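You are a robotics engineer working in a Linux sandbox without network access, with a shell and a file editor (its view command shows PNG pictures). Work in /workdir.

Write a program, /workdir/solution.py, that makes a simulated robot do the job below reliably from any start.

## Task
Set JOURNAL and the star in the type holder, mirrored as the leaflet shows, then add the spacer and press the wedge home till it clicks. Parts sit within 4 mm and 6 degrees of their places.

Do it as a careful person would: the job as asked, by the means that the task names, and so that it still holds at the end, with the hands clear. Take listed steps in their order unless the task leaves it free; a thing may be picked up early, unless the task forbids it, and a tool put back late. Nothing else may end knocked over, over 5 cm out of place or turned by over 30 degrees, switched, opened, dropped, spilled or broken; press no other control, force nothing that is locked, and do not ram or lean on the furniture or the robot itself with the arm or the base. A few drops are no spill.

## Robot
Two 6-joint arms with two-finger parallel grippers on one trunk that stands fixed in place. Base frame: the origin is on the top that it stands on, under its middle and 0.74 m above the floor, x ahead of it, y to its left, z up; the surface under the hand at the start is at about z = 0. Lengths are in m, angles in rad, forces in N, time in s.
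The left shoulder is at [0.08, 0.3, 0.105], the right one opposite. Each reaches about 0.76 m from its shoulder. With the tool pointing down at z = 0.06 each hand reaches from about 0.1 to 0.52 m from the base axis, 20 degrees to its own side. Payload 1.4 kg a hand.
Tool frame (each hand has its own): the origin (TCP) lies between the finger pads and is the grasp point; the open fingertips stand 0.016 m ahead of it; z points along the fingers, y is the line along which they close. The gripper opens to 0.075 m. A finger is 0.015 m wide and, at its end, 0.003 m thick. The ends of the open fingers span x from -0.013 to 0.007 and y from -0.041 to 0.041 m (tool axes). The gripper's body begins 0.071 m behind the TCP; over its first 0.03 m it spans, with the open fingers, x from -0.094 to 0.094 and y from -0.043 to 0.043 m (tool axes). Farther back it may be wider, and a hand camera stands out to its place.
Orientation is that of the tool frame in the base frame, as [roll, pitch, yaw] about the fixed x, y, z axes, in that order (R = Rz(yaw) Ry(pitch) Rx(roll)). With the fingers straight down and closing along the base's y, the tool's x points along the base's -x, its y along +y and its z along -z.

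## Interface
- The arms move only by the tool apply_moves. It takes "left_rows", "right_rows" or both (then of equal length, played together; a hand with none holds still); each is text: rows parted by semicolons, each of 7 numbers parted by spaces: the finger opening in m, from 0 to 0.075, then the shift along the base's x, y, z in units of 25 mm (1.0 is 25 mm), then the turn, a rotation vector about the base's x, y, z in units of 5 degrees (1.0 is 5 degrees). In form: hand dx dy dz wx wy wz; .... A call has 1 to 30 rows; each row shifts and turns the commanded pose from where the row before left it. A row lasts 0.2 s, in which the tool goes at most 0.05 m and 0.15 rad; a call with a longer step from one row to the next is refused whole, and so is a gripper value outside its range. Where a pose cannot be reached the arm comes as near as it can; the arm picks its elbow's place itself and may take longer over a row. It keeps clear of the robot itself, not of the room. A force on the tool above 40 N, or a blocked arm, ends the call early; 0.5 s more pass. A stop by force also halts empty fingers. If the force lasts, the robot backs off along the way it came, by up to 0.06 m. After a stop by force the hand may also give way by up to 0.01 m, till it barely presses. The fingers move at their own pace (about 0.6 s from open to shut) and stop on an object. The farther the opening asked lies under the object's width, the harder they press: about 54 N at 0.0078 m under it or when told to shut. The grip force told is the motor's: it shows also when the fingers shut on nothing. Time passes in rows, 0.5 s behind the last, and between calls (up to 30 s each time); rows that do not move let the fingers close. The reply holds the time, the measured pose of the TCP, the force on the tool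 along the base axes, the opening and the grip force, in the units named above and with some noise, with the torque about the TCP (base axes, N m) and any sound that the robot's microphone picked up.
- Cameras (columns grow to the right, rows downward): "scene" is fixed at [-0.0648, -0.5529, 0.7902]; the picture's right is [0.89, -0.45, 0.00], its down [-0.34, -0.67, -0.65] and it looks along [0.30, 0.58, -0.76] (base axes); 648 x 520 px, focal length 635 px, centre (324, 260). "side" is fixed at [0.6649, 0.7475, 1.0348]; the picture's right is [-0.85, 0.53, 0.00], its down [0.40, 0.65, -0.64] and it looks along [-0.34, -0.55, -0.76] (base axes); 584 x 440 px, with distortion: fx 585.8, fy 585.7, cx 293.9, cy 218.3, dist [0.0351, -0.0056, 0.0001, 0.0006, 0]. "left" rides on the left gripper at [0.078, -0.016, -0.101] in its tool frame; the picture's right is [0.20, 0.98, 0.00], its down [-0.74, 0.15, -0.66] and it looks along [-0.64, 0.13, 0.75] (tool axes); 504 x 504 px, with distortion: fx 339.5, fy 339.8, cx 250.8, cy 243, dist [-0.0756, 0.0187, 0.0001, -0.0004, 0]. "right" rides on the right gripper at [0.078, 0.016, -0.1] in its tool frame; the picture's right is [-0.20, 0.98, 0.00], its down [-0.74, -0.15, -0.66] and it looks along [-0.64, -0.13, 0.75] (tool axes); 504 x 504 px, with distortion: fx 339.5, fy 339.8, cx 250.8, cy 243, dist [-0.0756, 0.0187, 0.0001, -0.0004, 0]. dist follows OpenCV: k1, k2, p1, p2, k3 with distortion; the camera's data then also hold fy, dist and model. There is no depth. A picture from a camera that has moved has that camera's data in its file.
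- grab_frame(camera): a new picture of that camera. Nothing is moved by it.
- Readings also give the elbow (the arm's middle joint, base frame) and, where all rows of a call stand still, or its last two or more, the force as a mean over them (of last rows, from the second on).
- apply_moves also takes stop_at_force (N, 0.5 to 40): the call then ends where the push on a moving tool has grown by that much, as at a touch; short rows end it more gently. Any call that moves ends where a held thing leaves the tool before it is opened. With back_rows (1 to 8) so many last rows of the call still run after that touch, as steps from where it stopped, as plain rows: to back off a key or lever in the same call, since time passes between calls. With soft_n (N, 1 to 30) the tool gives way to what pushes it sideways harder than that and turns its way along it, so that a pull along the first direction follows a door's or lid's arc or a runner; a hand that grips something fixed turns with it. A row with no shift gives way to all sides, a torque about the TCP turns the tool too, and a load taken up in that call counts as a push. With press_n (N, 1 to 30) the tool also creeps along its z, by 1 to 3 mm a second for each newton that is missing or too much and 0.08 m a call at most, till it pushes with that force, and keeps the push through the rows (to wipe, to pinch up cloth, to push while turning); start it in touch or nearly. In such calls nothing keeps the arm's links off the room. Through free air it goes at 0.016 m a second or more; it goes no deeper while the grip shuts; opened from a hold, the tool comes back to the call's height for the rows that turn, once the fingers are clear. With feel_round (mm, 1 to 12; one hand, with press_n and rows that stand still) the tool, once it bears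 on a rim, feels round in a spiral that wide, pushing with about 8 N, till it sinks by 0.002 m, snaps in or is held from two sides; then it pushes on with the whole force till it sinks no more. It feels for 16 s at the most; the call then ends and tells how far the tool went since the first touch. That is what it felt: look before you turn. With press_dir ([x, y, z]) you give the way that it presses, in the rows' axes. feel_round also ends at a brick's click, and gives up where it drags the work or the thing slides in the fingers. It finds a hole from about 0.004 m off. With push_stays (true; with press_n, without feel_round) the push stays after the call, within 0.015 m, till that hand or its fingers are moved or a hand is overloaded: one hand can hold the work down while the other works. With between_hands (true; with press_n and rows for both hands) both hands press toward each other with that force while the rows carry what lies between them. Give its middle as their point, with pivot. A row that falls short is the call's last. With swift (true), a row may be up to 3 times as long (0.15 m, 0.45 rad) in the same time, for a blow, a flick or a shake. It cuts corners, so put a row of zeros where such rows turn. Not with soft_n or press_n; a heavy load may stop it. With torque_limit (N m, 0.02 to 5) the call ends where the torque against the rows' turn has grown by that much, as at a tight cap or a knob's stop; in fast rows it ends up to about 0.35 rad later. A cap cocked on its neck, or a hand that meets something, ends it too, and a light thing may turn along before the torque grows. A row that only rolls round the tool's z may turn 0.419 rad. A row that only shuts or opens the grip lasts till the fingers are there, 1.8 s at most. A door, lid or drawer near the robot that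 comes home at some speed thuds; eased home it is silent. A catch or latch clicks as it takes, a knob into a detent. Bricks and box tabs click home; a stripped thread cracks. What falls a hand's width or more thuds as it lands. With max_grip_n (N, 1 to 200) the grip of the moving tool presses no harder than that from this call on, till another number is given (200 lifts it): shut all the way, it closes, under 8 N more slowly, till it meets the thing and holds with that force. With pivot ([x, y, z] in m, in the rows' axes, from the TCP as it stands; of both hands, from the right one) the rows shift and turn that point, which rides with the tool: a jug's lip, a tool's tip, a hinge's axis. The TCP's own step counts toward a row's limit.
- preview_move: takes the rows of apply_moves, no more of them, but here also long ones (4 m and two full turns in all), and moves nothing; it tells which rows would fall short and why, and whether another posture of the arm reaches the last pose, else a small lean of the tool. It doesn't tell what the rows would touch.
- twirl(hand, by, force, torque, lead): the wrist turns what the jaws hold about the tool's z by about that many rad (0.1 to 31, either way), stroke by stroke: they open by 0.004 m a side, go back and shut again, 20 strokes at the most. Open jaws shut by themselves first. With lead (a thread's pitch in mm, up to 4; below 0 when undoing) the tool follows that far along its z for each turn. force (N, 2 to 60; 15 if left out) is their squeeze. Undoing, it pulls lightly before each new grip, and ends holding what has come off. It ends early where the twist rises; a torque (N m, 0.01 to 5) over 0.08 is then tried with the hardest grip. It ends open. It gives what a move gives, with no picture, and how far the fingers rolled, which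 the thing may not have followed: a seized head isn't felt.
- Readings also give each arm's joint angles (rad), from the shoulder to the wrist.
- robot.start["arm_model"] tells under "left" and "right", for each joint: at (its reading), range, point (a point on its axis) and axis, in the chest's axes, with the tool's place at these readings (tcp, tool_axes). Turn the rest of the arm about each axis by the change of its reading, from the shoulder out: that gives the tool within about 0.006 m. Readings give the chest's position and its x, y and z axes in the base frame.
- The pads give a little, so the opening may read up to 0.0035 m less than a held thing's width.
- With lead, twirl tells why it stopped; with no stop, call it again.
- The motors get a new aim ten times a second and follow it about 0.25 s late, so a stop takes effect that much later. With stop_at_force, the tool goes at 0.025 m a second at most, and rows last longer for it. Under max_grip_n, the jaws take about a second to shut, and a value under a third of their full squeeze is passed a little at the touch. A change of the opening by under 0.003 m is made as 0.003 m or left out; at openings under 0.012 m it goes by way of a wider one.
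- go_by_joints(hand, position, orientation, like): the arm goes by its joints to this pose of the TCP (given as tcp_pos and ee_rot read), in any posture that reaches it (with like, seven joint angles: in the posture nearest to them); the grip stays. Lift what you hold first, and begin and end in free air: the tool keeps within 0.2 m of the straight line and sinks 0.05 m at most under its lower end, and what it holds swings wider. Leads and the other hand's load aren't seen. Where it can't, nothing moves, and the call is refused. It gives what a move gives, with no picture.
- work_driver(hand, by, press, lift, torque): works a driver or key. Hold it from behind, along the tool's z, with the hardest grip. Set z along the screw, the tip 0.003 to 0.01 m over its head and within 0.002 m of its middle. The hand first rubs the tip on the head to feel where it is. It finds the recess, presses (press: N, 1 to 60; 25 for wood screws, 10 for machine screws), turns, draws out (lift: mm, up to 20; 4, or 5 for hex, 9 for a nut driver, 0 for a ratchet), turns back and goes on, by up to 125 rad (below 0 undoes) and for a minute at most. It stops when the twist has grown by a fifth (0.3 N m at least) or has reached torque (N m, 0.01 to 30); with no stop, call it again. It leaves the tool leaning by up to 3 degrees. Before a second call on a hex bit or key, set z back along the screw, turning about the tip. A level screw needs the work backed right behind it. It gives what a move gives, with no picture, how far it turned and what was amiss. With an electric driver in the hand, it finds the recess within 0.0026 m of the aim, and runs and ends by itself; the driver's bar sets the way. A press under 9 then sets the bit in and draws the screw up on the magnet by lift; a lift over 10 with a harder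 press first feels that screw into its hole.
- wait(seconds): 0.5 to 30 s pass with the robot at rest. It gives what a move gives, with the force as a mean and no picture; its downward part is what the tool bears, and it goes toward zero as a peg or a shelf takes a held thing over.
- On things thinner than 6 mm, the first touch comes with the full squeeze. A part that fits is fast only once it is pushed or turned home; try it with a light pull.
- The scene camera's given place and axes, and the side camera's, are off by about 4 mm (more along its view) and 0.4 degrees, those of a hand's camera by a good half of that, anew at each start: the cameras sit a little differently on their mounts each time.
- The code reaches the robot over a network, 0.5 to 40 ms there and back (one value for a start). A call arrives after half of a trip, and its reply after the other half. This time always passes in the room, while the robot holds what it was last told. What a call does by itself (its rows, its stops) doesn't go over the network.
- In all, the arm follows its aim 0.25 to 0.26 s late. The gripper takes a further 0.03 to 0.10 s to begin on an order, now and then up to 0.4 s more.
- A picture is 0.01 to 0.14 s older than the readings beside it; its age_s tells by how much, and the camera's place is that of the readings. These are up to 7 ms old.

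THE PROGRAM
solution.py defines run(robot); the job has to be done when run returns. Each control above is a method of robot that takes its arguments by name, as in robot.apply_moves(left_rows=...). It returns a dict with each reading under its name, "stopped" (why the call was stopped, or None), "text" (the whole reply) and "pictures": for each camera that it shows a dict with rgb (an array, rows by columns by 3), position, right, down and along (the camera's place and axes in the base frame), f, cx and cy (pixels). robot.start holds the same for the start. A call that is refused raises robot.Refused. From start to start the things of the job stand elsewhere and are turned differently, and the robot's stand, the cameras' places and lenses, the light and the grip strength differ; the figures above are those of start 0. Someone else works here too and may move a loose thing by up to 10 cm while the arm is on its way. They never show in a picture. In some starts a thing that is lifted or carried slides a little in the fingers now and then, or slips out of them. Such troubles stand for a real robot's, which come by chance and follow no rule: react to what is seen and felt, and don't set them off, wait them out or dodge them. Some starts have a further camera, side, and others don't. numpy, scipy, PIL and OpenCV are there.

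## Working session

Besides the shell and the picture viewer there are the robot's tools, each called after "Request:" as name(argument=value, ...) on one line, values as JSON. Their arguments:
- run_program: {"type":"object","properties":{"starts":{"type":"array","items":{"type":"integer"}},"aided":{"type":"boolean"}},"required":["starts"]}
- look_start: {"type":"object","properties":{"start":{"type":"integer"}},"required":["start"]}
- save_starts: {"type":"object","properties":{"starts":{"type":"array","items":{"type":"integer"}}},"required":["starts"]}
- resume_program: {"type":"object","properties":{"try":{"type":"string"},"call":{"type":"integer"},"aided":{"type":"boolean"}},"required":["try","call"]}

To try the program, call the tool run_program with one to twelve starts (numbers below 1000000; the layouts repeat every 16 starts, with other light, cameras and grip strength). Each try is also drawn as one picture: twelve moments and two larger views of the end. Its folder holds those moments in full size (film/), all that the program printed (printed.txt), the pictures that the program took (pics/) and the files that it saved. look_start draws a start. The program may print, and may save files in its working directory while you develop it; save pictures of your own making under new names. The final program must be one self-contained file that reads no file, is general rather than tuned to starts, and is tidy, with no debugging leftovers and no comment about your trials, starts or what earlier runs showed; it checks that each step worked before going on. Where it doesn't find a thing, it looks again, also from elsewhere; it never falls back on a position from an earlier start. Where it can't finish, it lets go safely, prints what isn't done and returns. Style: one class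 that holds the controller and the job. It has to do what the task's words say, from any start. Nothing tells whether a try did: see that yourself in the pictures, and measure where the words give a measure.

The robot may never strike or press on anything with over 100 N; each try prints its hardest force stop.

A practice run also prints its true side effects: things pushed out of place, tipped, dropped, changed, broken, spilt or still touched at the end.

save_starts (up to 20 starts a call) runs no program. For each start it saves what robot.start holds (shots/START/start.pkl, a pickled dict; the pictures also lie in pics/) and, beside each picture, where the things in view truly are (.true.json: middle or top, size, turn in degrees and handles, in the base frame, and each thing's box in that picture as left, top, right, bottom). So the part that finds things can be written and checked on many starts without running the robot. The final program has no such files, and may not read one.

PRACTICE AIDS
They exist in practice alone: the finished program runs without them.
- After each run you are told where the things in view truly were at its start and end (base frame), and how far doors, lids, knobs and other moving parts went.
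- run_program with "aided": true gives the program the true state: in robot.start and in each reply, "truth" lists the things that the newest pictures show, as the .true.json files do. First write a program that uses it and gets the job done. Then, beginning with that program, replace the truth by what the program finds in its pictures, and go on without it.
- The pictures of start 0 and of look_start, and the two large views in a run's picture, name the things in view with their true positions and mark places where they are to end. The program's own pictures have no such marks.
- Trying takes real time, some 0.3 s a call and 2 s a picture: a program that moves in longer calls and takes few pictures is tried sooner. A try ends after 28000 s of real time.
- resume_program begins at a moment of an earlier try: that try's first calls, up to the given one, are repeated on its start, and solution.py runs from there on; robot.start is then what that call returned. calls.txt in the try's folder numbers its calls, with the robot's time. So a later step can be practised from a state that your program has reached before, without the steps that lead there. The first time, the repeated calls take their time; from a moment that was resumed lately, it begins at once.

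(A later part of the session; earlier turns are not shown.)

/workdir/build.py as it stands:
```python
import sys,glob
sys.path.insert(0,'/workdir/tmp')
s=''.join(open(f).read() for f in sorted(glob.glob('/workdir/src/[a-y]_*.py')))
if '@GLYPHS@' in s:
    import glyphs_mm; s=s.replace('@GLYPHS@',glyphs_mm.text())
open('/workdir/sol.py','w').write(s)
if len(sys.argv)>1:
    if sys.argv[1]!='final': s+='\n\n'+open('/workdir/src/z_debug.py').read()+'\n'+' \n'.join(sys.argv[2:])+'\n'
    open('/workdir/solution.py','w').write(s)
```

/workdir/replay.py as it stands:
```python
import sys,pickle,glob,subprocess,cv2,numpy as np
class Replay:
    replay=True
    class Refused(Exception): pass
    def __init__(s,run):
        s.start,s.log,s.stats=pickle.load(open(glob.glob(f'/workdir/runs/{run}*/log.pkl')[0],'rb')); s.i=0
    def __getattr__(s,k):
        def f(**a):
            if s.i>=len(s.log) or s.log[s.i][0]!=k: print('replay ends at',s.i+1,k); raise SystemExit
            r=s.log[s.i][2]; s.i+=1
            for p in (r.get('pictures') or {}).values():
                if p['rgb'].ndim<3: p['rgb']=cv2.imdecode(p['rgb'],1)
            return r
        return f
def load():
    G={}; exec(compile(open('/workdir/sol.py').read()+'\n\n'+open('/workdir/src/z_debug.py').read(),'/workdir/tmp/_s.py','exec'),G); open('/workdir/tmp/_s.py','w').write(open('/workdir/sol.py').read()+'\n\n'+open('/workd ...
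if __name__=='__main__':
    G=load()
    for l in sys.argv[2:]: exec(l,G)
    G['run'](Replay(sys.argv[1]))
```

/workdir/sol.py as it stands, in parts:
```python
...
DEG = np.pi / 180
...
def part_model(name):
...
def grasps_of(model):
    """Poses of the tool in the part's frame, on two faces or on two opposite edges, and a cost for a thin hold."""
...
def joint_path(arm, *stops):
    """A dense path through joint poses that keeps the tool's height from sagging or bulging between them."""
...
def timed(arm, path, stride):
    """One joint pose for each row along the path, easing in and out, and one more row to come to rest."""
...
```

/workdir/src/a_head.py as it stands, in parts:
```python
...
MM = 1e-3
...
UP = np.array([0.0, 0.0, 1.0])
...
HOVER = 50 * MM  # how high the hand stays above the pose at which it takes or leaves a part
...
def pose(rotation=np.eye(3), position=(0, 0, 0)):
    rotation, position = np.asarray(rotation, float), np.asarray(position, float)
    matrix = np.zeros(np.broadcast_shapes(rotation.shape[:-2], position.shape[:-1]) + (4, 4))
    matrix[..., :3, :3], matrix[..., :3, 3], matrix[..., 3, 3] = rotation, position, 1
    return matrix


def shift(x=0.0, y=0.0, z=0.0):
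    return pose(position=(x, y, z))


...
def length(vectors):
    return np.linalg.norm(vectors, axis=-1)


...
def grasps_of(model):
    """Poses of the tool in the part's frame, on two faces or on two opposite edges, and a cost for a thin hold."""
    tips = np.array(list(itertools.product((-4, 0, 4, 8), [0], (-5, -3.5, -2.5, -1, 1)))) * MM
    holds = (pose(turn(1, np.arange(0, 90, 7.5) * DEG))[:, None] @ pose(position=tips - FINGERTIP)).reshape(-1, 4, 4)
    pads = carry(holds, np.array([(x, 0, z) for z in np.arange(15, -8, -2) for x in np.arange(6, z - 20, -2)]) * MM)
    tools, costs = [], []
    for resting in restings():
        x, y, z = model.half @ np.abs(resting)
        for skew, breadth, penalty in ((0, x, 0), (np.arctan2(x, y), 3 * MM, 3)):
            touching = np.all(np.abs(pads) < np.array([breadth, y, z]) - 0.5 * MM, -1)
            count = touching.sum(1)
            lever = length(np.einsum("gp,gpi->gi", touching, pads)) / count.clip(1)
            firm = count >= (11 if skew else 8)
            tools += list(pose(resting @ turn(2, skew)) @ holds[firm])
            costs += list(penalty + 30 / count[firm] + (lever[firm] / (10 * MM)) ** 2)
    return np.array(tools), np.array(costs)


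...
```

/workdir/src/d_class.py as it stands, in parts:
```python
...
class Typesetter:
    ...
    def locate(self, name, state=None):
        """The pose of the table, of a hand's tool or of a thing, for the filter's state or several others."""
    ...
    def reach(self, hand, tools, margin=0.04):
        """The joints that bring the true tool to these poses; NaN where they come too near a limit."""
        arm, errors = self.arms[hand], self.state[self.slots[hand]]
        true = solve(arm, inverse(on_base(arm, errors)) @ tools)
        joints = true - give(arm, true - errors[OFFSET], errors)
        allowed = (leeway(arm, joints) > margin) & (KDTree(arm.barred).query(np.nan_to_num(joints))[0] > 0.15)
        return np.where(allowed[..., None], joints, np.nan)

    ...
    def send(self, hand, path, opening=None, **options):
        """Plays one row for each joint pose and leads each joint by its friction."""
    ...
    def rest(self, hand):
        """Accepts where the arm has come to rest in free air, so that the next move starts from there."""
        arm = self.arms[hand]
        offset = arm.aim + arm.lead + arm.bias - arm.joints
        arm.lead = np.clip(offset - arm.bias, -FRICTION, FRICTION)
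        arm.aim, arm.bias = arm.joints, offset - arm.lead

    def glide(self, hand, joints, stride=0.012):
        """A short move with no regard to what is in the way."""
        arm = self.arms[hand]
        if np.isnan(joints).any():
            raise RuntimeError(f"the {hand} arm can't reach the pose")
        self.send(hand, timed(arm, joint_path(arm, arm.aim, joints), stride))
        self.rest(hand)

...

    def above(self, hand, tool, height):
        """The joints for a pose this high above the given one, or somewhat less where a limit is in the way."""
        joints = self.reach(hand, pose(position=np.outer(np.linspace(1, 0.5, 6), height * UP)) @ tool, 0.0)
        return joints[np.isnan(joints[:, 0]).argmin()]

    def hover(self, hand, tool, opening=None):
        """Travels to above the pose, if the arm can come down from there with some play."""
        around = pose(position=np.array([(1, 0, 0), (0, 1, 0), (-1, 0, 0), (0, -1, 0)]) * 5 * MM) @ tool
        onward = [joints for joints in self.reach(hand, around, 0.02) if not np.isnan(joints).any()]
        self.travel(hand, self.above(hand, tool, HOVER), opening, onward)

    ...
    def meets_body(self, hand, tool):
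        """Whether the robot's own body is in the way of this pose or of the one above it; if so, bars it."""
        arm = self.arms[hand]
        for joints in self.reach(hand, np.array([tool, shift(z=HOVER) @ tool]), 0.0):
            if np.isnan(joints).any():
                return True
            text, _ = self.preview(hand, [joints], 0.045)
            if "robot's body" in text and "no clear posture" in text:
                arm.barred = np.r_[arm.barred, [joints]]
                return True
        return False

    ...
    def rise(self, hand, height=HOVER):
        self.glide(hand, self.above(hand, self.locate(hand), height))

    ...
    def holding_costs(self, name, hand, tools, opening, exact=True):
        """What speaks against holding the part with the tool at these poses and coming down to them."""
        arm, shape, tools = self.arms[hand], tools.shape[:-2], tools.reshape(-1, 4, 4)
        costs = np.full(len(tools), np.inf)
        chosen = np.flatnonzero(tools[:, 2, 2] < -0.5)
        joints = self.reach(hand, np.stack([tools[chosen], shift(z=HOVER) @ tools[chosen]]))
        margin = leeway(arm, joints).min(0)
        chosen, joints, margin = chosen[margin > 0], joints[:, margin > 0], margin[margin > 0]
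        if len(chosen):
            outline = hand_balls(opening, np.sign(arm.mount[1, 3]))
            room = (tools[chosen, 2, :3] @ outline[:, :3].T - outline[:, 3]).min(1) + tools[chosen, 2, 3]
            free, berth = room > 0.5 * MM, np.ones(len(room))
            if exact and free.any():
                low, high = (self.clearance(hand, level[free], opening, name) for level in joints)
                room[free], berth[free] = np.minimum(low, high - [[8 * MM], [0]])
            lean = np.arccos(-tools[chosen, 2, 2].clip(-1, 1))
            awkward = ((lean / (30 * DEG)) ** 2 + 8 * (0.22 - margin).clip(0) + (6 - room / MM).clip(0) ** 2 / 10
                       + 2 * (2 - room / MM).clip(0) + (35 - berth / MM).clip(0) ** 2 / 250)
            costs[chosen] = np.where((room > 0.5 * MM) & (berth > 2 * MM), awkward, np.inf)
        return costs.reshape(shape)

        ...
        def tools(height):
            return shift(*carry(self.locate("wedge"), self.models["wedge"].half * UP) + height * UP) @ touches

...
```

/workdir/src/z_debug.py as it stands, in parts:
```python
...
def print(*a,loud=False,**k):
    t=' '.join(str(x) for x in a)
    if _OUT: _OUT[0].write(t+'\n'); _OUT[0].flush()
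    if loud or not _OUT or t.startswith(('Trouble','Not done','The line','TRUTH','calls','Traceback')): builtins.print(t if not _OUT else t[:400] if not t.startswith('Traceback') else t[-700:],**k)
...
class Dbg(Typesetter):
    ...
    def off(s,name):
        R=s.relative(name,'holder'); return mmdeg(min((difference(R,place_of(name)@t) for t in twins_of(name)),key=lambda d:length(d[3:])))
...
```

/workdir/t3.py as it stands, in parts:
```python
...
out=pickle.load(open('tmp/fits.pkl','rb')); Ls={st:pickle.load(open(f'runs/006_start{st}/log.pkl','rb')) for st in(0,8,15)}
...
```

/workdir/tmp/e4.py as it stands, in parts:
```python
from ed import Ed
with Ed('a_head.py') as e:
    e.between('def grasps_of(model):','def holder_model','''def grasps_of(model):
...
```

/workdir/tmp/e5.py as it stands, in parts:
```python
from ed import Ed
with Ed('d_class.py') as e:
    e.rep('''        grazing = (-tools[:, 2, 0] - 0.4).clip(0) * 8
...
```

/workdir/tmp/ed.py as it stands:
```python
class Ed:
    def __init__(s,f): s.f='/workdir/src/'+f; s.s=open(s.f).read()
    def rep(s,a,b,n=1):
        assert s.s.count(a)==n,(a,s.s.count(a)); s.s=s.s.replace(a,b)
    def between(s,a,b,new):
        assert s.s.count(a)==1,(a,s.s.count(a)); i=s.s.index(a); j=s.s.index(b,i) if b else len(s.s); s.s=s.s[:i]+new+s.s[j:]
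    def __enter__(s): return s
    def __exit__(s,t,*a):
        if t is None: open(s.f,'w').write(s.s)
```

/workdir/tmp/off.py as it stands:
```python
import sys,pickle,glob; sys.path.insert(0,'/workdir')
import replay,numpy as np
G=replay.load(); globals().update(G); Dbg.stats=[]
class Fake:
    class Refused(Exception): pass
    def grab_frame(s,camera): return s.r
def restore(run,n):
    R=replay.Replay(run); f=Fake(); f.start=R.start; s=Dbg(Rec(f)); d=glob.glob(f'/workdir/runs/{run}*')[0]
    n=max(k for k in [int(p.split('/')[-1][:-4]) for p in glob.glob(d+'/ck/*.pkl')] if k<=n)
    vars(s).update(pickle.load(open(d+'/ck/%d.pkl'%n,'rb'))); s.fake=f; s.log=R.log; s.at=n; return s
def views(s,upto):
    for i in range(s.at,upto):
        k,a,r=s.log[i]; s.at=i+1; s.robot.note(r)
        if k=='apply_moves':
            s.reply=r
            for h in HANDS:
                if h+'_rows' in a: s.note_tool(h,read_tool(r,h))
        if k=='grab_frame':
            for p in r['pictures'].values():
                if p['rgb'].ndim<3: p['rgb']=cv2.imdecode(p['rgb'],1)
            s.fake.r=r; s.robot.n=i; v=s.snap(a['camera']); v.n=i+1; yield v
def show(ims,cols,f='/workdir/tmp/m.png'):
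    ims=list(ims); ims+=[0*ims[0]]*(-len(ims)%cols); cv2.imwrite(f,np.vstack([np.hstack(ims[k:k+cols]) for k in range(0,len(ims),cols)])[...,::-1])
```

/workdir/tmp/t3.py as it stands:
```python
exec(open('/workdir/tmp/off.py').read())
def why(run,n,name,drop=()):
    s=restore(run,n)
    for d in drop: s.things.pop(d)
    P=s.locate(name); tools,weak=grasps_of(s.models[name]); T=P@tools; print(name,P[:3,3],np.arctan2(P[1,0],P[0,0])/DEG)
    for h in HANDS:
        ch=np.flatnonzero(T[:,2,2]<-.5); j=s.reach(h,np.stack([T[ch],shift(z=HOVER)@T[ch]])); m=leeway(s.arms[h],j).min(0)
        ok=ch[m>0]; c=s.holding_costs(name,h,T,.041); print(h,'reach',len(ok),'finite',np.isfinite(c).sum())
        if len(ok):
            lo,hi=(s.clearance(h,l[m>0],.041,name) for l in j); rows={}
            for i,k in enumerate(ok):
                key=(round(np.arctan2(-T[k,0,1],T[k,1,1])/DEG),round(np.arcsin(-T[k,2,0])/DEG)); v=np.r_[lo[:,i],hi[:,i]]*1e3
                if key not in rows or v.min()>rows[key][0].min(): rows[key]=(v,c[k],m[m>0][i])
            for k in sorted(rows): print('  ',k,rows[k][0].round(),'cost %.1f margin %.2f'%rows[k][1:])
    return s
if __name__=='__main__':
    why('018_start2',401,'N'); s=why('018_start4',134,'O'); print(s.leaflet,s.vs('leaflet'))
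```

```bash
cd /workdir && python3 tmp/t3.py 2>&1 | grep -vE "^   \((-134|-44|46|136|-85|5|95)," | head -60;  python3 - <<'E'
exec(open('/workdir/tmp/off.py').read())
t,c=grasps_of(part_model('O')); d=(np.abs(t[:,:3,1]).max(1)<.99)&(t[:,2,2]<-.5)
import collections
print(sorted(collections.Counter((round(np.arctan2(-T[0,1],T[1,1])/DEG),round(np.arcsin(-T[2,0])/DEG)) for T in t[d]).items()))
E
```

```text
N [0.15 0.32 0.01] -44.17078988950943
left reach 456 finite 66
   (-84, -60) [-26.  -3.  24.  -8.] cost inf margin 0.05
   (-84, -52) [-11.  -2.  36. -11.] cost inf margin 0.06
   (-84, -45) [  1.  -8.  46. -13.] cost inf margin 0.08
   (-84, -37) [  7. -13.  47. -15.] cost inf margin 0.10
   (-84, -30) [  8. -21.  47. -16.] cost inf margin 0.10
   (-84, -22) [  8. -28.  48. -17.] cost inf margin 0.10
   (-84, -15) [  9. -33.  48. -17.] cost inf margin 0.10
   (-84, -7) [ 11. -36.  49. -16.] cost inf margin 0.08
   (-84, 0) [ 10. -36.  49. -15.] cost inf margin 0.05
   (-4, -30) [ 4. -2. 50.  2.] cost inf margin 0.07
   (-4, -23) [ 10. -12.  58.  -2.] cost inf margin 0.10
   (-4, -15) [ 12. -22.  62.  -7.] cost inf margin 0.13
   (-4, -8) [ 10. -30.  60. -12.] cost inf margin 0.18
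   (-4, 0) [ 10. -31.  60. -14.] cost inf margin 0.22
   (96, -53) [-19.   9.  14.   3.] cost inf margin 0.04
   (96, -45) [-14.   5.  31.  -2.] cost inf margin 0.06
   (96, -38) [-3. -1. 46. -3.] cost inf margin 0.08
   (96, -30) [ 8. -7. 47. -6.] cost inf margin 0.11
   (96, -23) [ 10. -15.  49.  -7.] cost inf margin 0.11
   (96, -15) [ 12. -23.  50.  -9.] cost inf margin 0.11
   (96, -8) [ 13. -30.  51. -11.] cost inf margin 0.12
   (96, 0) [ 10. -33.  49. -14.] cost inf margin 0.10
right reach 62 finite 0
O [ 0.52 -0.3   0.01] -174.89759020830164
left reach 0 finite 0
right reach 394 finite 0
[[ 0.03  1.    0.    0.47]
 [-1.    0.03  0.   -0.06]
 [ 0.    0.    1.    0.  ]
 [ 0.    0.    0.    1.  ]] vs truth [  -3.    2. -133.] -1 tilt 0/0
[((-180, 6), 2), ((-180, 11), 4), ((-180, 16), 4), ((-180, 22), 6), ((-180, 27), 6), ((-180, 31), 4), ((-138, -60), 3), ((-138, -52), 3), ((-138, -45), 2), ((-138, -38), 4), ((-138, -30), 4), ((-138, -22), 5), ((-138, -15), 7), ((-138, -7), 7), ((-138, 0), 3), ((-90, 5), 4), ((-90, 10), 4), ((-90, 15), 4), ((-90, 20), 8), ((-90, 25), 8), ((-42, -60), 3), ((-42, -52), 3), ((-42, -45), 2), ((-42, -38), 4), ((-42, -30), 4), ((-42, -22), 5), ((-42, -15), 7), ((-42, -7), 7), ((-42, 0), 3), ((0, 6), 2), ((0, 11), 4), ((0, 16), 4), ((0, 22), 6), ((0, 27), 6), ((0, 31), 4), ((42, -60), 3), ((42, -52), 3), ((42, -45), 2), ((42, -38), 4), ((42, -30), 4), ((42, -22), 5), ((42, -15), 7), ((42, -7), 7), ((42, 0), 3), ((90, 5), 4), ((90, 10), 4), ((90, 15), 4), ((90, 20), 8), ((90, 25), 8), ((138, -60), 3), ((138, -52), 3), ((138, -45), 2), ((138, -38), 4), ((138, -30), 4), ((138, -22), 5), ((138, -15), 7), ((138, -7), 7), ((138, 0), 3)]
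```

```bash
cd /workdir/tmp && cat > e6.py <<'E'
from ed import Ed
with Ed('a_head.py') as e:
    e.rep('np.arange(0, 90, 7.5) * DEG','np.arange(-45, 46, 7.5) * DEG')
with Ed('d_class.py') as e:
    e.between('    def above(','    def hover(','''    def raised(self, hand, tools, height):
        """Poses this high above the given ones; close to the arm's base they also lie farther out."""
        radial = (tools[..., :3, 3] - self.arms[hand].base) * [1, 1, 0]
        radius, height = length(radial)[..., None], np.asarray(height)[..., None]
        slant = np.clip((0.15 - radius) / 0.04, 0, 1.3) * np.clip(height - 20 * MM, 0, 30 * MM)
        return pose(position=height * UP + slant * radial / radius) @ tools

    def above(self, hand, tool, height):
        """The joints for a pose this high above the given one, or somewhat less where a limit is in the way."""
        joints = self.reach(hand, self.raised(hand, tool, np.linspace(1, 0.5, 6) * height), 0.0)
        return joints[np.isnan(joints[:, 0]).argmin()]

''')
    e.rep('np.array([tool, shift(z=HOVER) @ tool])','self.raised(hand, tool, [0, HOVER])')
    e.rep('np.stack([tools[chosen], shift(z=HOVER) @ tools[chosen]])','self.raised(hand, tools[chosen], [[0], [HOVER]])')
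    e.rep('''        self.glide(hand, self.above(hand, self.locate(hand), height))''','''        arm, tool = self.arms[hand], self.locate(hand)
        stops = [self.above(hand, tool, share * height) for share in (0.4, 1)]
        if np.isnan(stops).any():
            raise RuntimeError(f"the {hand} arm can't rise")
        self.send(hand, timed(arm, joint_path(arm, arm.aim, *stops), 0.012))
        self.rest(hand)''')
E
python3 e6.py && cd .. && sed -i 's/np.stack(\[T\[ch\],shift(z=HOVER)@T\[ch\]\])/s.raised(h,T[ch],[[0],[HOVER]])/' tmp/t3.py && python3 build.py dbg "Dbg.V=1" "Dbg.RESUME=('018_start2',401)" && python3 tmp/t3.py 2>&1 | awk '/reach|^[NO]/ || ($0 !~ /inf/)' | head -50
```

```text
N [0.15 0.32 0.01] -44.17078988950943
left reach 534 finite 66
   (-44, -37) [10.  3. 37. 30.] cost 7.2 margin 0.04
   (46, -30) [15. 14. 42. 43.] cost 4.1 margin 0.04
   (46, -23) [12. 10. 40. 39.] cost 3.9 margin 0.11
   (46, -15) [16.  7. 43. 38.] cost 3.9 margin 0.15
   (46, -8) [15.  6. 42. 40.] cost 3.6 margin 0.22
right reach 51 finite 0
O [ 0.52 -0.3   0.01] -174.89759020830164
left reach 0 finite 0
right reach 441 finite 6
   (47, 37) [ 5.  2. 49.  6.] cost 5.9 margin 0.56
   (47, 45) [ 8.  5. 50.  6.] cost 5.9 margin 0.62
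[[ 0.03  1.    0.    0.47]
 [-1.    0.03  0.   -0.06]
 [ 0.    0.    1.    0.  ]
 [ 0.    0.    0.    1.  ]] vs truth [  -3.    2. -133.] -1 tilt 0/0
```

Request:
resume_program(try="018_start2", call=401, aided=true)

```text
start 2: the program ran to its end; ended at 630 s after 420 calls; force stops 0; side effects: none; picture: runs/019_start2/film.png
truly, at the start (base frame, m): type holder middle [0.324, 0.1, 0.012], turned -90.0 degrees; brass letter middle [0.14, 0.081, 0.012], turned -71.0 degrees; brass letter middle [0.109, -0.17, 0.012], turned 155.0 degrees; brass letter middle [0.318, 0.277, 0.012], turned 4.0 degrees; brass letter middle [0.23, -0.186, 0.012], turned 79.0 degrees; brass letter middle [0.135, 0.319, 0.012], turned 138.0 degrees; brass letter middle [0.232, 0.398, 0.012], turned -100.0 degrees; brass letter middle [0.204, 0.329, 0.012], turned -4.0 degrees; brass star middle [0.156, 0.443, 0.012], turned 17.0 degrees; silver spacer middle [0.19, -0.041, 0.01], turned 48.0 degrees; red wedge middle [0.453, -0.07, 0.008], turned -45.0 degrees
truly, at the end (base frame, m): type holder middle [0.324, 0.1, 0.012], turned -90.0 degrees; brass letter middle [0.265, 0.011, 0.026], turned -90.0 degrees; brass letter middle [0.265, 0.029, 0.026], turned 90.0 degrees; brass letter middle [0.265, 0.051, 0.026], turned -90.0 degrees; brass letter middle [0.265, 0.07, 0.026], turned -90.0 degrees; brass letter middle [0.265, 0.091, 0.026], turned 90.0 degrees; brass letter middle [0.265, 0.113, 0.026], turned -90.0 degrees; brass letter middle [0.265, 0.133, 0.026], turned -90.0 degrees; brass star middle [0.265, 0.154, 0.026], turned -90.0 degrees; silver spacer middle [0.265, 0.173, 0.024], turned 90.0 degrees; red wedge middle [0.265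, 0.188, 0.029], turned 90.0 degrees
The line is set and the wedge has clicked home.
TRUTH J [-1, 0, 0] y0 t0 | O [0, 0, 0] y-180 t0 | U [0, 0, 0] y0 t0 | R [1, 0, 0] y0 t0 | N [0, 0, 0] y-180 t0 | A [1, 0, 0] y0 t0 | L [1, 0, 0] y0 t0 | star [1, 0, 0] y0 t0 | spacer [1, 0, 1] y-180 t0 | wedge [1, 0, 0] y-180 t0
calls 821 real 278 sim 630
```

```bash
cd /workdir && python3 build.py dbg "Dbg.V=1"
```

```text
(no output)
```

Request:
run_program(starts=[1,3,4,5,6,7], aided=true)

```text
start 1: the program ran to its end; ended at 573 s after 682 calls; force stops 0; side effects: none; picture: runs/020_start1/film.png
truly, at the start (base frame, m): type holder middle [0.389, -0.043, 0.012], turned -92.0 degrees; brass letter middle [0.176, -0.139, 0.012], turned 116.0 degrees; brass letter middle [0.257, -0.126, 0.012], turned -172.0 degrees; brass letter middle [0.413, 0.213, 0.012], turned -14.0 degrees; brass letter middle [0.35, -0.279, 0.012], turned -106.0 degrees; brass letter middle [0.245, 0.062, 0.012], turned -13.0 degrees; brass letter middle [0.121, 0.001, 0.012], turned 30.0 degrees; brass letter middle [0.184, 0.15, 0.012], turned -111.0 degrees; brass star middle [0.263, 0.308, 0.012], turned -86.0 degrees; silver spacer middle [0.095, -0.442, 0.01], turned 100.0 degrees; red wedge middle [0.213, -0.473, 0.008], turned -118.0 degrees; leaflet middle [0.639, -0.005, 0.133], turned -91.0 degrees
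truly, at the end (base frame, m): type holder middle [0.389, -0.043, 0.012], turned -92.0 degrees; brass letter middle [0.327, -0.131, 0.026], turned -92.0 degrees; brass letter middle [0.328, -0.112, 0.026], turned -92.0 degrees; brass letter middle [0.328, -0.091, 0.026], turned -92.0 degrees; brass letter middle [0.329, -0.071, 0.026], turned -92.0 degrees; brass letter middle [0.33, -0.051, 0.026], turned -91.0 degrees; brass letter middle [0.331, -0.029, 0.026], turned -92.0 degrees; brass letter middle [0.331, -0.008, 0.026], turned -92.0 degrees; brass star middle [0.332, 0.012, 0.026], turned -92.0 degrees; silver spacer middle [0.333, 0.031, 0.024], turned 88.0 degrees; red wedge middle [0.333, 0.047, 0.029], turned -93.0 degrees
Trouble (set spacer): the right arm finds no free way
Trouble (press the wedge home): it didn't click
The line is set and the wedge has clicked home.
TRUTH J [0, 0, 0] y0 t0 | O [0, 0, 0] y0 t0 | U [1, 0, 0] y0 t0 | R [1, 0, 0] y0 t0 | N [1, 0, 0] y1 t0 | A [2, 1, 0] y0 t0 | L [1, 0, 0] y0 t0 | star [2, 0, 0] y0 t0 | spacer [2, 0, 1] y-180 t0 | wedge [1, 0, 0] y-1 t0
calls 682 real 574 sim 573

start 3: the program ran to its end; ended at 749 s after 839 calls; force stops 1, the hardest at 45 N; side effects: none; picture: runs/020_start3/film.png
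truly, at the start (base frame, m): type holder middle [0.37, -0.317, 0.012], turned 157.0 degrees; brass letter middle [0.174, -0.287, 0.012], turned 119.0 degrees; brass letter middle [0.23, -0.654, 0.012], turned 85.0 degrees; brass letter middle [0.105, 0.135, 0.012], turned -111.0 degrees; brass letter middle [0.302, -0.589, 0.012], turned -75.0 degrees; brass letter middle [0.181, -0.11, 0.012], turned -129.0 degrees; brass letter middle [0.463, -0.135, 0.012], turned -178.0 degrees; brass letter middle [0.326, -0.127, 0.012], turned -117.0 degrees; brass star middle [0.324, 0.14, 0.012], turned -111.0 degrees; silver spacer middle [0.41, -0.669, 0.01], turned 63.0 degrees; red wedge middle [0.155, -0.651, 0.008], turned 75.0 degrees; leaflet middle [0.632, -0.411, 0.133], turned -91.0 degrees
truly, at the end (base frame, m): type holder middle [0.423, -0.384, 0.012], turned -98.0 degrees; brass letter middle [0.352, -0.464, 0.026], turned -98.0 degrees; brass letter middle [0.355, -0.446, 0.026], turned -98.0 degrees; brass letter middle [0.358, -0.425, 0.026], turned -98.0 degrees; brass letter middle [0.361, -0.405, 0.026], turned -98.0 degrees; brass letter middle [0.363, -0.386, 0.026], turned -98.0 degrees; brass letter middle [0.369, -0.363, 0.03], turned -99.0 degrees; brass letter middle [0.373, -0.341, 0.03], turned -97.0 degrees; brass star middle [0.376, -0.319, 0.03], turned -101.0 degrees; silver spacer middle [0.48, -0.313, 0.007], turned 46.0 degrees; red wedge middle [0.524, -0.302, 0.013], turned -62.0 degrees; leaflet middle [0.633, -0.412, 0.133], turned -91.0 degrees
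Trouble (set U): it isn't where it was
Trouble (set N): it isn't where it was
Trouble (press the wedge home): it didn't click
Trouble (press the wedge home): it didn't click
Trouble (press the wedge home): it didn't click
Trouble (press the wedge home): the right arm stopped: stopped in row 8 (right hand): the force on the tool passed its limit at 45 N (the readings are from after the stop); the commanded pose is now the measured one
Trouble (press the wedge home): it didn't click
Trouble (press the wedge home): it didn't click
Trouble (press the wedge home): the right arm stopped: stopped in row 2 (right hand): the arm was blocked (hand on something outside); the commanded pose is now the measured one
Trouble (press the wedge home): it didn't click
Trouble (set L): it isn't where it was
Trouble (check J): the holder isn't where it was
Trouble (find the holder): the right arm finds no free way
Trouble (find the holder): the right arm finds no free way
Not done: find the holder; check J; check O; check U; check R; check N; check A; check star; check spacer; check wedge; set L; set star; set spacer; press the wedge home
TRUTH J [-1, 0, 0] y0 t0 | O [0, 0, 0] y0 t0 | U [1, 0, 0] y0 t0 | R [0, 1, 0] y0 t0 | N [1, 0, 0] y0 t0 | A [0, 3, 4] y-1 t29 | L [-2, 4, 4] y1 t32 | star [-3, 3, 4] y-3 t35 | spacer [-4, 106, -16] y144 t90 | wedge [-6, 148, -16] y36 t59
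calls 839 real 808 sim 749

start 4: the program ran to its end; ended at 1009 s after 1275 calls; force stops 0; side effects: none; picture: runs/020_start4/film.png
truly, at the start (base frame, m): type holder middle [0.233, -0.086, 0.012], turned 147.0 degrees; brass letter middle [0.355, -0.344, 0.012], turned 107.0 degrees; brass letter middle [0.513, -0.312, 0.012], turned 3.0 degrees; brass letter middle [0.157, 0.342, 0.012], turned -153.0 degrees; brass letter middle [0.21, -0.323, 0.012], turned 163.0 degrees; brass letter middle [0.216, 0.204, 0.012], turned -89.0 degrees; brass letter middle [0.423, 0.095, 0.012], turned 128.0 degrees; brass letter middle [0.279, 0.238, 0.012], turned 105.0 degrees; brass star middle [0.464, 0.196, 0.012], turned 59.0 degrees; silver spacer middle [0.373, -0.281, 0.01], turned -89.0 degrees; red wedge middle [0.368, -0.398, 0.008], turned -179.0 degrees; leaflet middle [0.569, -0.059, 0.133], turned -87.0 degrees
truly, at the end (base frame, m): type holder middle [0.233, -0.086, 0.012], turned 147.0 degrees; brass letter middle [0.189, 0.011, 0.026], turned 147.0 degrees; brass letter middle [0.205, 0.001, 0.026], turned 147.0 degrees; brass letter middle [0.223, -0.01, 0.026], turned 147.0 degrees; brass letter middle [0.239, -0.021, 0.026], turned 147.0 degrees; brass letter middle [0.256, -0.031, 0.026], turned -33.0 degrees; brass letter middle [0.275, -0.044, 0.026], turned 147.0 degrees; brass letter middle [0.292, -0.054, 0.026], turned 147.0 degrees; brass star middle [0.31, -0.065, 0.026], turned 147.0 degrees; silver spacer middle [0.326, -0.076, 0.024], turned -32.0 degrees; red wedge middle [0.339, -0.084, 0.03], turned -33.0 degrees
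Trouble (set star): it slipped out
Trouble (set star): it slipped out
Trouble (press the wedge home): it didn't click
Trouble (set wedge): it isn't where it was
Trouble (set wedge): it doesn't go into the channel
Trouble (set wedge): it doesn't go into the channel
Trouble (press the wedge home): it didn't click
Trouble (set spacer): no grasp brings it to the holder
Trouble (find spacer): the right arm finds no free way
Trouble (find spacer): the right arm finds no free way
Not done: find spacer; check J; check O; check U; check R; check N; check A; check L; check star; check wedge; set spacer; press the wedge home
TRUTH J [0, 2, 0] y0 t0 | O [0, 1, 0] y0 t0 | U [1, 1, 0] y0 t0 | R [1, 1, 0] y0 t0 | N [2, 0, 0] y-180 t0 | A [1, 1, 0] y0 t0 | L [2, 0, 0] y0 t0 | star [2, -1, 0] y0 t0 | spacer [2, 0, 1] y-179 t180 | wedge [1, 0, 1] y-180 t0
calls 1275 real 1052 sim 1009

start 5: the program ran to its end; ended at 716 s after 922 calls; force stops 0; side effects: none; picture: runs/020_start5/film.png
truly, at the start (base frame, m): type holder middle [0.408, 0.044, 0.012], turned 8.0 degrees; brass letter middle [0.197, -0.197, 0.012], turned 75.0 degrees; brass letter middle [0.262, -0.371, 0.012], turned -12.0 degrees; brass letter middle [0.175, 0.092, 0.012], turned -162.0 degrees; brass letter middle [0.274, -0.158, 0.012], turned -153.0 degrees; brass letter middle [0.244, 0.275, 0.012], turned -126.0 degrees; brass letter middle [0.192, 0.011, 0.012], turned -89.0 degrees; brass letter middle [0.274, 0.218, 0.012], turned 49.0 degrees; brass star middle [0.113, 0.153, 0.012], turned -102.0 degrees; silver spacer middle [0.383, -0.287, 0.01], turned 100.0 degrees; red wedge middle [0.252, -0.255, 0.008], turned 174.0 degrees; leaflet middle [0.688, -0.083,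 0.133], turned -95.0 degrees
truly, at the end (base frame, m): type holder middle [0.408, 0.044, 0.012], turned 8.0 degrees; brass letter middle [0.504, -0.002, 0.026], turned 8.0 degrees; brass letter middle [0.486, -0.005, 0.026], turned 8.0 degrees; brass letter middle [0.464, -0.008, 0.026], turned 7.0 degrees; brass letter middle [0.445, -0.01, 0.026], turned 8.0 degrees; brass letter middle [0.425, -0.013, 0.026], turned -172.0 degrees; brass letter middle [0.403, -0.017, 0.026], turned 8.0 degrees; brass letter middle [0.383, -0.019, 0.026], turned 8.0 degrees; brass star middle [0.362, -0.022, 0.026], turned 8.0 degrees; silver spacer middle [0.343, -0.025, 0.024], turned -172.0 degrees; red wedge middle [0.328, -0.027, 0.029], turned 8.0 degrees
Trouble (set R): it slipped out
Trouble (set wedge): it doesn't go into the channel
Trouble (set wedge): it isn't seen in the hand
The line is set and the wedge has clicked home.
TRUTH J [-1, 0, 0] y0 t0 | O [0, 0, 0] y0 t0 | U [-1, 0, 0] y-1 t0 | R [0, 0, 0] y0 t0 | N [0, 0, 0] y-180 t0 | A [0, -1, 0] y0 t0 | L [0, 0, 0] y0 t0 | star [0, 0, 0] y0 t0 | spacer [0, 0, 1] y-180 t0 | wedge [0, 0, 0] y0 t0
calls 922 real 735 sim 716

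start 6: the program ran to its end; ended at 762 s after 974 calls; force stops 10, the hardest at 48 N; side effects: none; picture: runs/020_start6/film.png
truly, at the start (base frame, m): type holder middle [0.219, -0.1, 0.012], turned 178.0 degrees; brass letter middle [0.234, -0.449, 0.012], turned -149.0 degrees; brass letter middle [0.331, -0.347, 0.012], turned -20.0 degrees; brass letter middle [0.324, 0.04, 0.012], turned 93.0 degrees; brass letter middle [0.348, -0.42, 0.012], turned 44.0 degrees; brass letter middle [0.292, 0.172, 0.012], turned 72.0 degrees; brass letter middle [0.118, 0.129, 0.012], turned 63.0 degrees; brass letter middle [0.324, 0.234, 0.012], turned 89.0 degrees; brass star middle [0.195, 0.068, 0.012], turned 106.0 degrees; silver spacer middle [0.48, -0.434, 0.01], turned -39.0 degrees; red wedge middle [0.316, -0.25, 0.008], turned -37.0 degrees; leaflet middle [0.64, -0.097, 0.133], turned -80.0 degrees
truly, at the end (base frame, m): type holder middle [0.219, -0.1, 0.012], turned 178.0 degrees; brass letter middle [0.132, -0.038, 0.026], turned 178.0 degrees; brass letter middle [0.192, -0.041, 0.026], turned 178.0 degrees; brass letter middle [0.212, -0.041, 0.026], turned -2.0 degrees; brass letter middle [0.234, -0.042, 0.026], turned 178.0 degrees; brass letter middle [0.254, -0.043, 0.026], turned 178.0 degrees; brass star middle [0.275, -0.044, 0.026], turned 178.0 degrees; silver spacer middle [0.294, -0.044, 0.024], turned -2.0 degrees; red wedge middle [0.316, -0.25, 0.008], turned -37.0 degrees
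Trouble (set wedge): the right arm stopped: stopped in row 3 (right hand): the force on the tool passed its limit at 45 N (the readings are from after the stop); the commanded pose is now the measured one
Trouble (set wedge): the right arm stopped: stopped in row 3 (right hand): the force on the tool passed its limit at 45 N (the readings are from after the stop); the commanded pose is now the measured one
Trouble (set wedge): the right arm stopped: stopped in row 3 (right hand): the force on the tool passed its limit at 46 N (the readings are from after the stop); the commanded pose is now the measured one
Trouble (set wedge): the right arm stopped: stopped in row 3 (right hand): the force on the tool passed its limit at 45 N (the readings are from after the stop); the commanded pose is now the measured one
Trouble (set wedge): the right arm stopped: stopped in row 3 (right hand): the force on the tool passed its limit at 46 N (the readings are from after the stop); the commanded pose is now the measured one
Trouble (set wedge): the right arm stopped: stopped in row 2 (right hand): the force on the tool passed its limit at 47 N (the readings are from after the stop); the commanded pose is now the measured one
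Trouble (set wedge): the right arm stopped: stopped in row 3 (right hand): the force on the tool passed its limit at 46 N (the readings are from after the stop); the commanded pose is now the measured one
Trouble (set wedge): the right arm stopped: stopped in row 2 (right hand): the force on the tool passed its limit at 48 N (the readings are from after the stop); the commanded pose is now the measured one
Trouble (set wedge): the right arm stopped: stopped in row 3 (right hand): the force on the tool passed its limit at 45 N (the readings are from after the stop); the commanded pose is now the measured one
Trouble (set wedge): the right arm stopped: stopped in row 3 (right hand): the force on the tool passed its limit at 45 N (the readings are from after the stop); the commanded pose is now the measured one
Not done: set wedge; press the wedge home
TRUTH J [-1, 0, 0] y0 t0 | O [-1, 0, 0] y-180 t0 | U [0, 1, 0] y0 t0 | R [0, 1, 0] y0 t0 | N [0, 0, 0] y-180 t0 | A [1, 1, 0] y0 t0 | L [1, 1, 0] y0 t0 | star [1, 1, 0] y0 t0 | spacer [1, 0, 1] y-180 t0 | wedge [-13, 206, -21] y145 t90
calls 974 real 814 sim 762

start 7: the program ran to its end; ended at 1327 s after 1385 calls; force stops 0; side effects: none; picture: runs/020_start7/film.png
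truly, at the start (base frame, m): type holder middle [0.352, -0.288, 0.012], turned -173.0 degrees; brass letter middle [0.213, -0.46, 0.012], turned 121.0 degrees; brass letter middle [0.411, -0.556, 0.012], turned -76.0 degrees; brass letter middle [0.372, -0.135, 0.012], turned 152.0 degrees; brass letter middle [0.294, -0.555, 0.012], turned 88.0 degrees; brass letter middle [0.148, -0.301, 0.012], turned -150.0 degrees; brass letter middle [0.276, 0.165, 0.012], turned -77.0 degrees; brass letter middle [0.275, -0.128, 0.012], turned 179.0 degrees; brass star middle [0.007, -0.159, 0.012], turned -30.0 degrees; silver spacer middle [0.35, -0.532, 0.01], turned -167.0 degrees; red wedge middle [0.109, -0.523, 0.008], turned 35.0 degrees
truly, at the end (base frame, m): type holder middle [0.352, -0.288, 0.012], turned -173.0 degrees; brass letter middle [0.257, -0.239, 0.026], turned -174.0 degrees; brass letter middle [0.276, -0.238, 0.026], turned 6.0 degrees; brass letter middle [0.297, -0.235, 0.026], turned -174.0 degrees; brass letter middle [0.316, -0.233, 0.026], turned -174.0 degrees; brass letter middle [0.336, -0.23, 0.026], turned -174.0 degrees; brass letter middle [0.358, -0.228, 0.026], turned -174.0 degrees; brass letter middle [0.378, -0.226, 0.026], turned -173.0 degrees; brass star middle [0.399, -0.223, 0.026], turned -173.0 degrees; silver spacer middle [0.418, -0.221, 0.024], turned -173.0 degrees; red wedge middle [0.433, -0.22, 0.03], turned -173.0 degrees
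Trouble (set U): it isn't where it was
Trouble (set A): it isn't where it was
Trouble (set L): it isn't where it was
Trouble (set star): it isn't where it was
Trouble (set spacer): no grasp brings it to the holder
Trouble (set spacer): no grasp brings it to the holder
Trouble (set spacer): no grasp brings it to the holder
Trouble (find spacer): spacer can't be seen
Trouble (find spacer): spacer can't be seen
Not done: find spacer; check J; check O; check U; check R; check N; check A; check L; check star; check wedge; set spacer; press the wedge home
TRUTH J [-1, -1, 0] y-1 t0 | O [-1, 0, 0] y179 t0 | U [-1, 0, 0] y-1 t0 | R [0, 0, 0] y-1 t0 | N [0, -1, 0] y-1 t0 | A [0, 0, 0] y-1 t0 | L [1, 1, 0] y0 t0 | star [0, 0, 0] y0 t0 | spacer [0, 1, 1] y0 t0 | wedge [0, 1, 1] y0 t0
calls 1385 real 1208 sim 1327
```

```bash
cd /workdir && for i in 1 3 4; do echo == $i; cut -c1-170 runs/020_start$i/v.txt | sed -n '/SET spacer/,$p' | grep -vE "track .* None|examine" | head -42; done
```

```text
== 1
#522 t447 SET spacer [ 1.5  0.1  2.   0.7  0.2 -0.1]
#522 t447 -- end set spacer from 483
#587 t447 plan wedge right table lean -38 -> 52  tip [ 1.6  0.  -3.8] camside 0.6 [ 0.18 -0.1 ] 19.5s 65
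#607 t480 -- end set wedge from 522
#611 t480 plan wedge left holder lean 7 -> 8  tip [-3.8  0.  -1.5] camside -1.0  2.9s 4
#627 t504   held wedge [ 0.2 -0.2 51.7 -0.   1.3  0.2] F [-0.5, 0.4, -0.5]
#629 t506   held wedge [ 0.4  0.4 28.9 -0.3  0.  -0.3] F [0.6, -1.0, -1.2]
#632 t508   held wedge [ 0.5  0.2 12.1 -0.   0.  -0.2] F [0.1, 0.7, 0.6]
#634 t510   in hand wedge [-0.5  0.1  0.1  0.9  2.1  0.2] w 0.0246 45.5
#634 t510   held wedge [ 0.2 -0.1  0.9 -0.   0.3 -0.2] F [0.2, -0.2, 2.3]
#637 t513 SET wedge [-0.6 -0.1  1.6 -0.7  1.7  0.2]
#637 t513 -- end set wedge from 607
Trouble (press the wedge home): it didn't click
#656 t543 -- end press the wedge home from 637
   #674 apply_moves None ['heard: snap']
#677 t568 PRESSED [ 1.3  0.1  1.8 -0.2 -1.6 -0.7]
#677 t568 -- end press the wedge home from 656
#679 t572 -- end draw the left hand back from 677
#681 t573 -- end draw the right hand back from 679
The line is set and the wedge has clicked home.
TRUTH J [0, 0, 0] y0 t0 | O [0, 0, 0] y0 t0 | U [1, 0, 0] y0 t0 | R [1, 0, 0] y0 t0 | N [1, 0, 0] y1 t0 | A [2, 1, 0] y0 t0 | L [1, 0, 0] y0 t0 | star [2, 0, 0] y0 t0 | s
calls 682 real 574 sim 573
== 3
#511 t414 SET spacer [ 1.4  0.2 -0.5  0.3  0.2  0.2]
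#511 t414 -- end set spacer from 478
#539 t414 plan wedge right table lean 0 -> 0  tip [-1.  0. -4.] camside 0.8 [ 0.18 -0.61] 14.3s 28
#559 t448 -- end set wedge from 511
#600 t448 plan wedge right table lean -38 -> 52  tip [ 1.6  0.  -3.8] camside -0.1 [ 0.18 -0.61] 18.4s 41
#622 t480 -- end set wedge from 559
#626 t480 plan wedge right holder lean 7 -> 7  tip [-4.1  0.  -0.5] camside 1.0  2.0s 4
#639 t494   held wedge [ 1.8 -0.1 50.7 -0.4  1.5 -0.8] F [-0.9, 0.2, -0.5]
#641 t496   in hand wedge [-0.1  0.  -0.6 -0.1 -2.9  0.5] w 0.0245 47.9
#641 t496   held wedge [ 1.  -0.1 29.1  0.1  1.2  0.3] F [0.2, 0.3, 0.4]
#644 t498   in hand wedge [ 0.1  0.  -0.4 -0.  -2.7  0.5] w 0.0245 48.1
#644 t498   held wedge [ 1.6 -0.2  8.7 -0.1 -0.6  0.1] F [0.5, 0.0, -0.4]
#647 t501   in hand wedge [ 0.2  0.  -0.4 -0.1 -2.7  0.6] w 0.0245 47.8
#647 t501   held wedge [ 1.3  0.3 10.1 -0.  -0.4 -0.2] F [0.8, -0.2, 0.2]
#649 t502   in hand wedge [ 0.3  0.1 -0.5 -0.  -2.5  0.7] w 0.0245 47.9
#649 t502   held wedge [ 0.8  0.4  3.  -0.1 -0.2 -0. ] F [2.4, -0.6, -0.2]
#652 t505 SET wedge [ 1.5 -0.1  2.2  0.4 -0.9 -0.5]
#652 t505 -- end set wedge from 622
Trouble (press the wedge home): it didn't click
#669 t530 -- end press the wedge home from 652
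Trouble (press the wedge home): it didn't click
#692 t561 -- end press the wedge home from 669
#715 t591   track star False (0.3, 0.94, 183)
#715 t591   track wedge False (0.3, 1.0, 88)
Trouble (press the wedge home): it didn't click
#715 t591 -- end press the wedge home from 692
   #720 apply_moves stopped in row 8 (right hand): the force on the tool passed its limit at 45 N (the readings are from after the stop); the commanded pose is now the me
Trouble (press the wedge home): the right arm stopped: stopped in row 8 (right hand): the force on the tool passed its limit at 45 N (the readings are from after the stop
#720 t600 -- end press the wedge home from 715
   #721 apply_moves None ['stops so far: 1, the hardest at 45 N']
   #723 apply_moves None ['stops so far: 1, the hardest at 45 N']
   #724 apply_moves None ['stops so far: 1, the hardest at 45 N']
   #725 apply_moves None ['stops so far: 1, the hardest at 45 N']
   #726 apply_moves None ['stops so far: 1, the hardest at 45 N']
#727 t608   track wedge False (0.36, 1.0, 150)
   #728 apply_moves None ['stops so far: 1, the hardest at 45 N']
   #729 apply_moves None ['stops so far: 1, the hardest at 45 N']
   #730 apply_moves None ['stops so far: 1, the hardest at 45 N']
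#731 t611   track wedge False (0.38, 1.0, 138)
   #732 apply_moves None ['stops so far: 1, the hardest at 45 N']
#733 t612   track wedge False (0.39, 1.0, 119)
   #734 apply_moves None ['stops so far: 1, the hardest at 45 N']
== 4
#909 t648 SET spacer [ 1.8 -0.3  1.4  1.3  0.2 -0. ]
#909 t648 -- end set spacer from 873
#929 t648 plan wedge right table lean -0 -> 0  tip [1. 4. 0.] camside 1.0 [ 0.3  -0.52] 14.4s 20
#951 t681 -- end set wedge from 909
#971 t681 plan wedge right table lean -38 -> 52  tip [-1.6  0.  -3.8] camside 0.5 [ 0.27 -0.55] 13.6s 20
#990 t710 -- end set wedge from 951
#994 t710 plan wedge right holder lean -0 -> -0  tip [ 0.  0. -1.] camside 1.0  2.9s 4
#1007 t725   held wedge [ 0.3  1.7 52.4 -0.2  0.4 -0.2] F [-0.8, -1.1, -0.7]
#1009 t726   held wedge [-0.1 -0.2 28.5  0.2  0.   0.2] F [0.5, 0.0, 0.7]
#1012 t729   held wedge [ 1.2 -1.   9.6 -0.  -0.4  0.2] F [1.3, -0.3, 0.5]
#1015 t731   held wedge [ 1.4  1.1 11.5  0.3 -0.5  0. ] F [-0.2, 0.8, -0.6]
#1018 t734   held wedge [ 0.1  0.  12.4 -0.2 -0.3 -0. ] F [1.9, 0.2, -0.1]
#1020 t735   held wedge [ 1.  -0.1  4.5 -0.1 -0.2  0.1] F [1.2, 0.2, 0.2]
#1023 t739 SET wedge [ 1.9 -1.1  1.9  3.1 -2.8 -2.7]
#1023 t739 -- end set wedge from 990
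#1029 t749   track wedge False (0.28, 1.0, 169)
#1031 t750   track wedge False (0.39, 1.0, 144)
#1043 t770   track wedge False (0.26, 1.0, 147)
Trouble (press the wedge home): it didn't click
#1043 t770 -- end press the wedge home from 1023
#1048 t772 plan wedge right holder lean -4 -> -7  tip [8.1 0.  0.1] camside -1.0  3.2s 4
#1051 t776   track wedge False (0.35, 1.0, 166)
#1051 t776   track wedge False (0.44, 1.0, 170)
Trouble (set wedge): it isn't where it was
#1051 t776 -- end set wedge from 1043
#1068 t804   decide False [('wedge', 0.83, 0.78), ('wedge', 0.83, 0.78), ('wedge', 0.78, 0.78), ('wedge', 0.78, 0.78)] 
#1071 t810   decide True [('wedge', 0.86, 0.81), ('wedge', 0.86, 0.81), ('wedge', 0.81, 0.81), ('wedge', 0.81, 0.81)] ('vs truth [ 4. 15.  0.] -22 tilt 90/90', 'table')
#1071 t810 -- end find wedge from 1051
#1074 t815   seen N False vote -0.14
#1074 t815   seen A False vote -0.55
#1074 t815   seen L False vote -0.55
#1074 t815   seen star False vote -0.55
#1074 t815   seen spacer False vote 0.00
#1077 t816 -- end check J from 1071
#1093 t816 plan wedge right table lean 53 -> -38  tip [-1.5  0.   2. ] camside 0.4 [ 0.33 -0.22] 11.9s 16
#1124 t859 -- end set wedge from 1077
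#1128 t859 plan wedge right holder lean 0 -> -0  tip [ 0.  0. -1.] camside 1.0  2.5s 4
#1145 t876   held wedge [ 3.6 11.2 53.4 -0.2  1.1 -0.9] F [2.1, 0.2, -0.6]
#1148 t879   held wedge [-1.  -3.3 23.9  0.5 -0.   0.3] F [1.3, 0.9, 0.1]
#1150 t880   held wedge [ 0.8 -0.4 27.9 -0.1  0.3  0.2] F [0.8, 0.3, 0.7]
#1153 t883   held wedge [-1.2 -3.  13.3 -0.5 -0.7 -0.4] F [0.9, 0.1, 2.5]
#1156 t885   held wedge [-0.8 -2.8 13.2 -0.7 -0.  -0.1] F [1.5, -0.6, 3.0]
```

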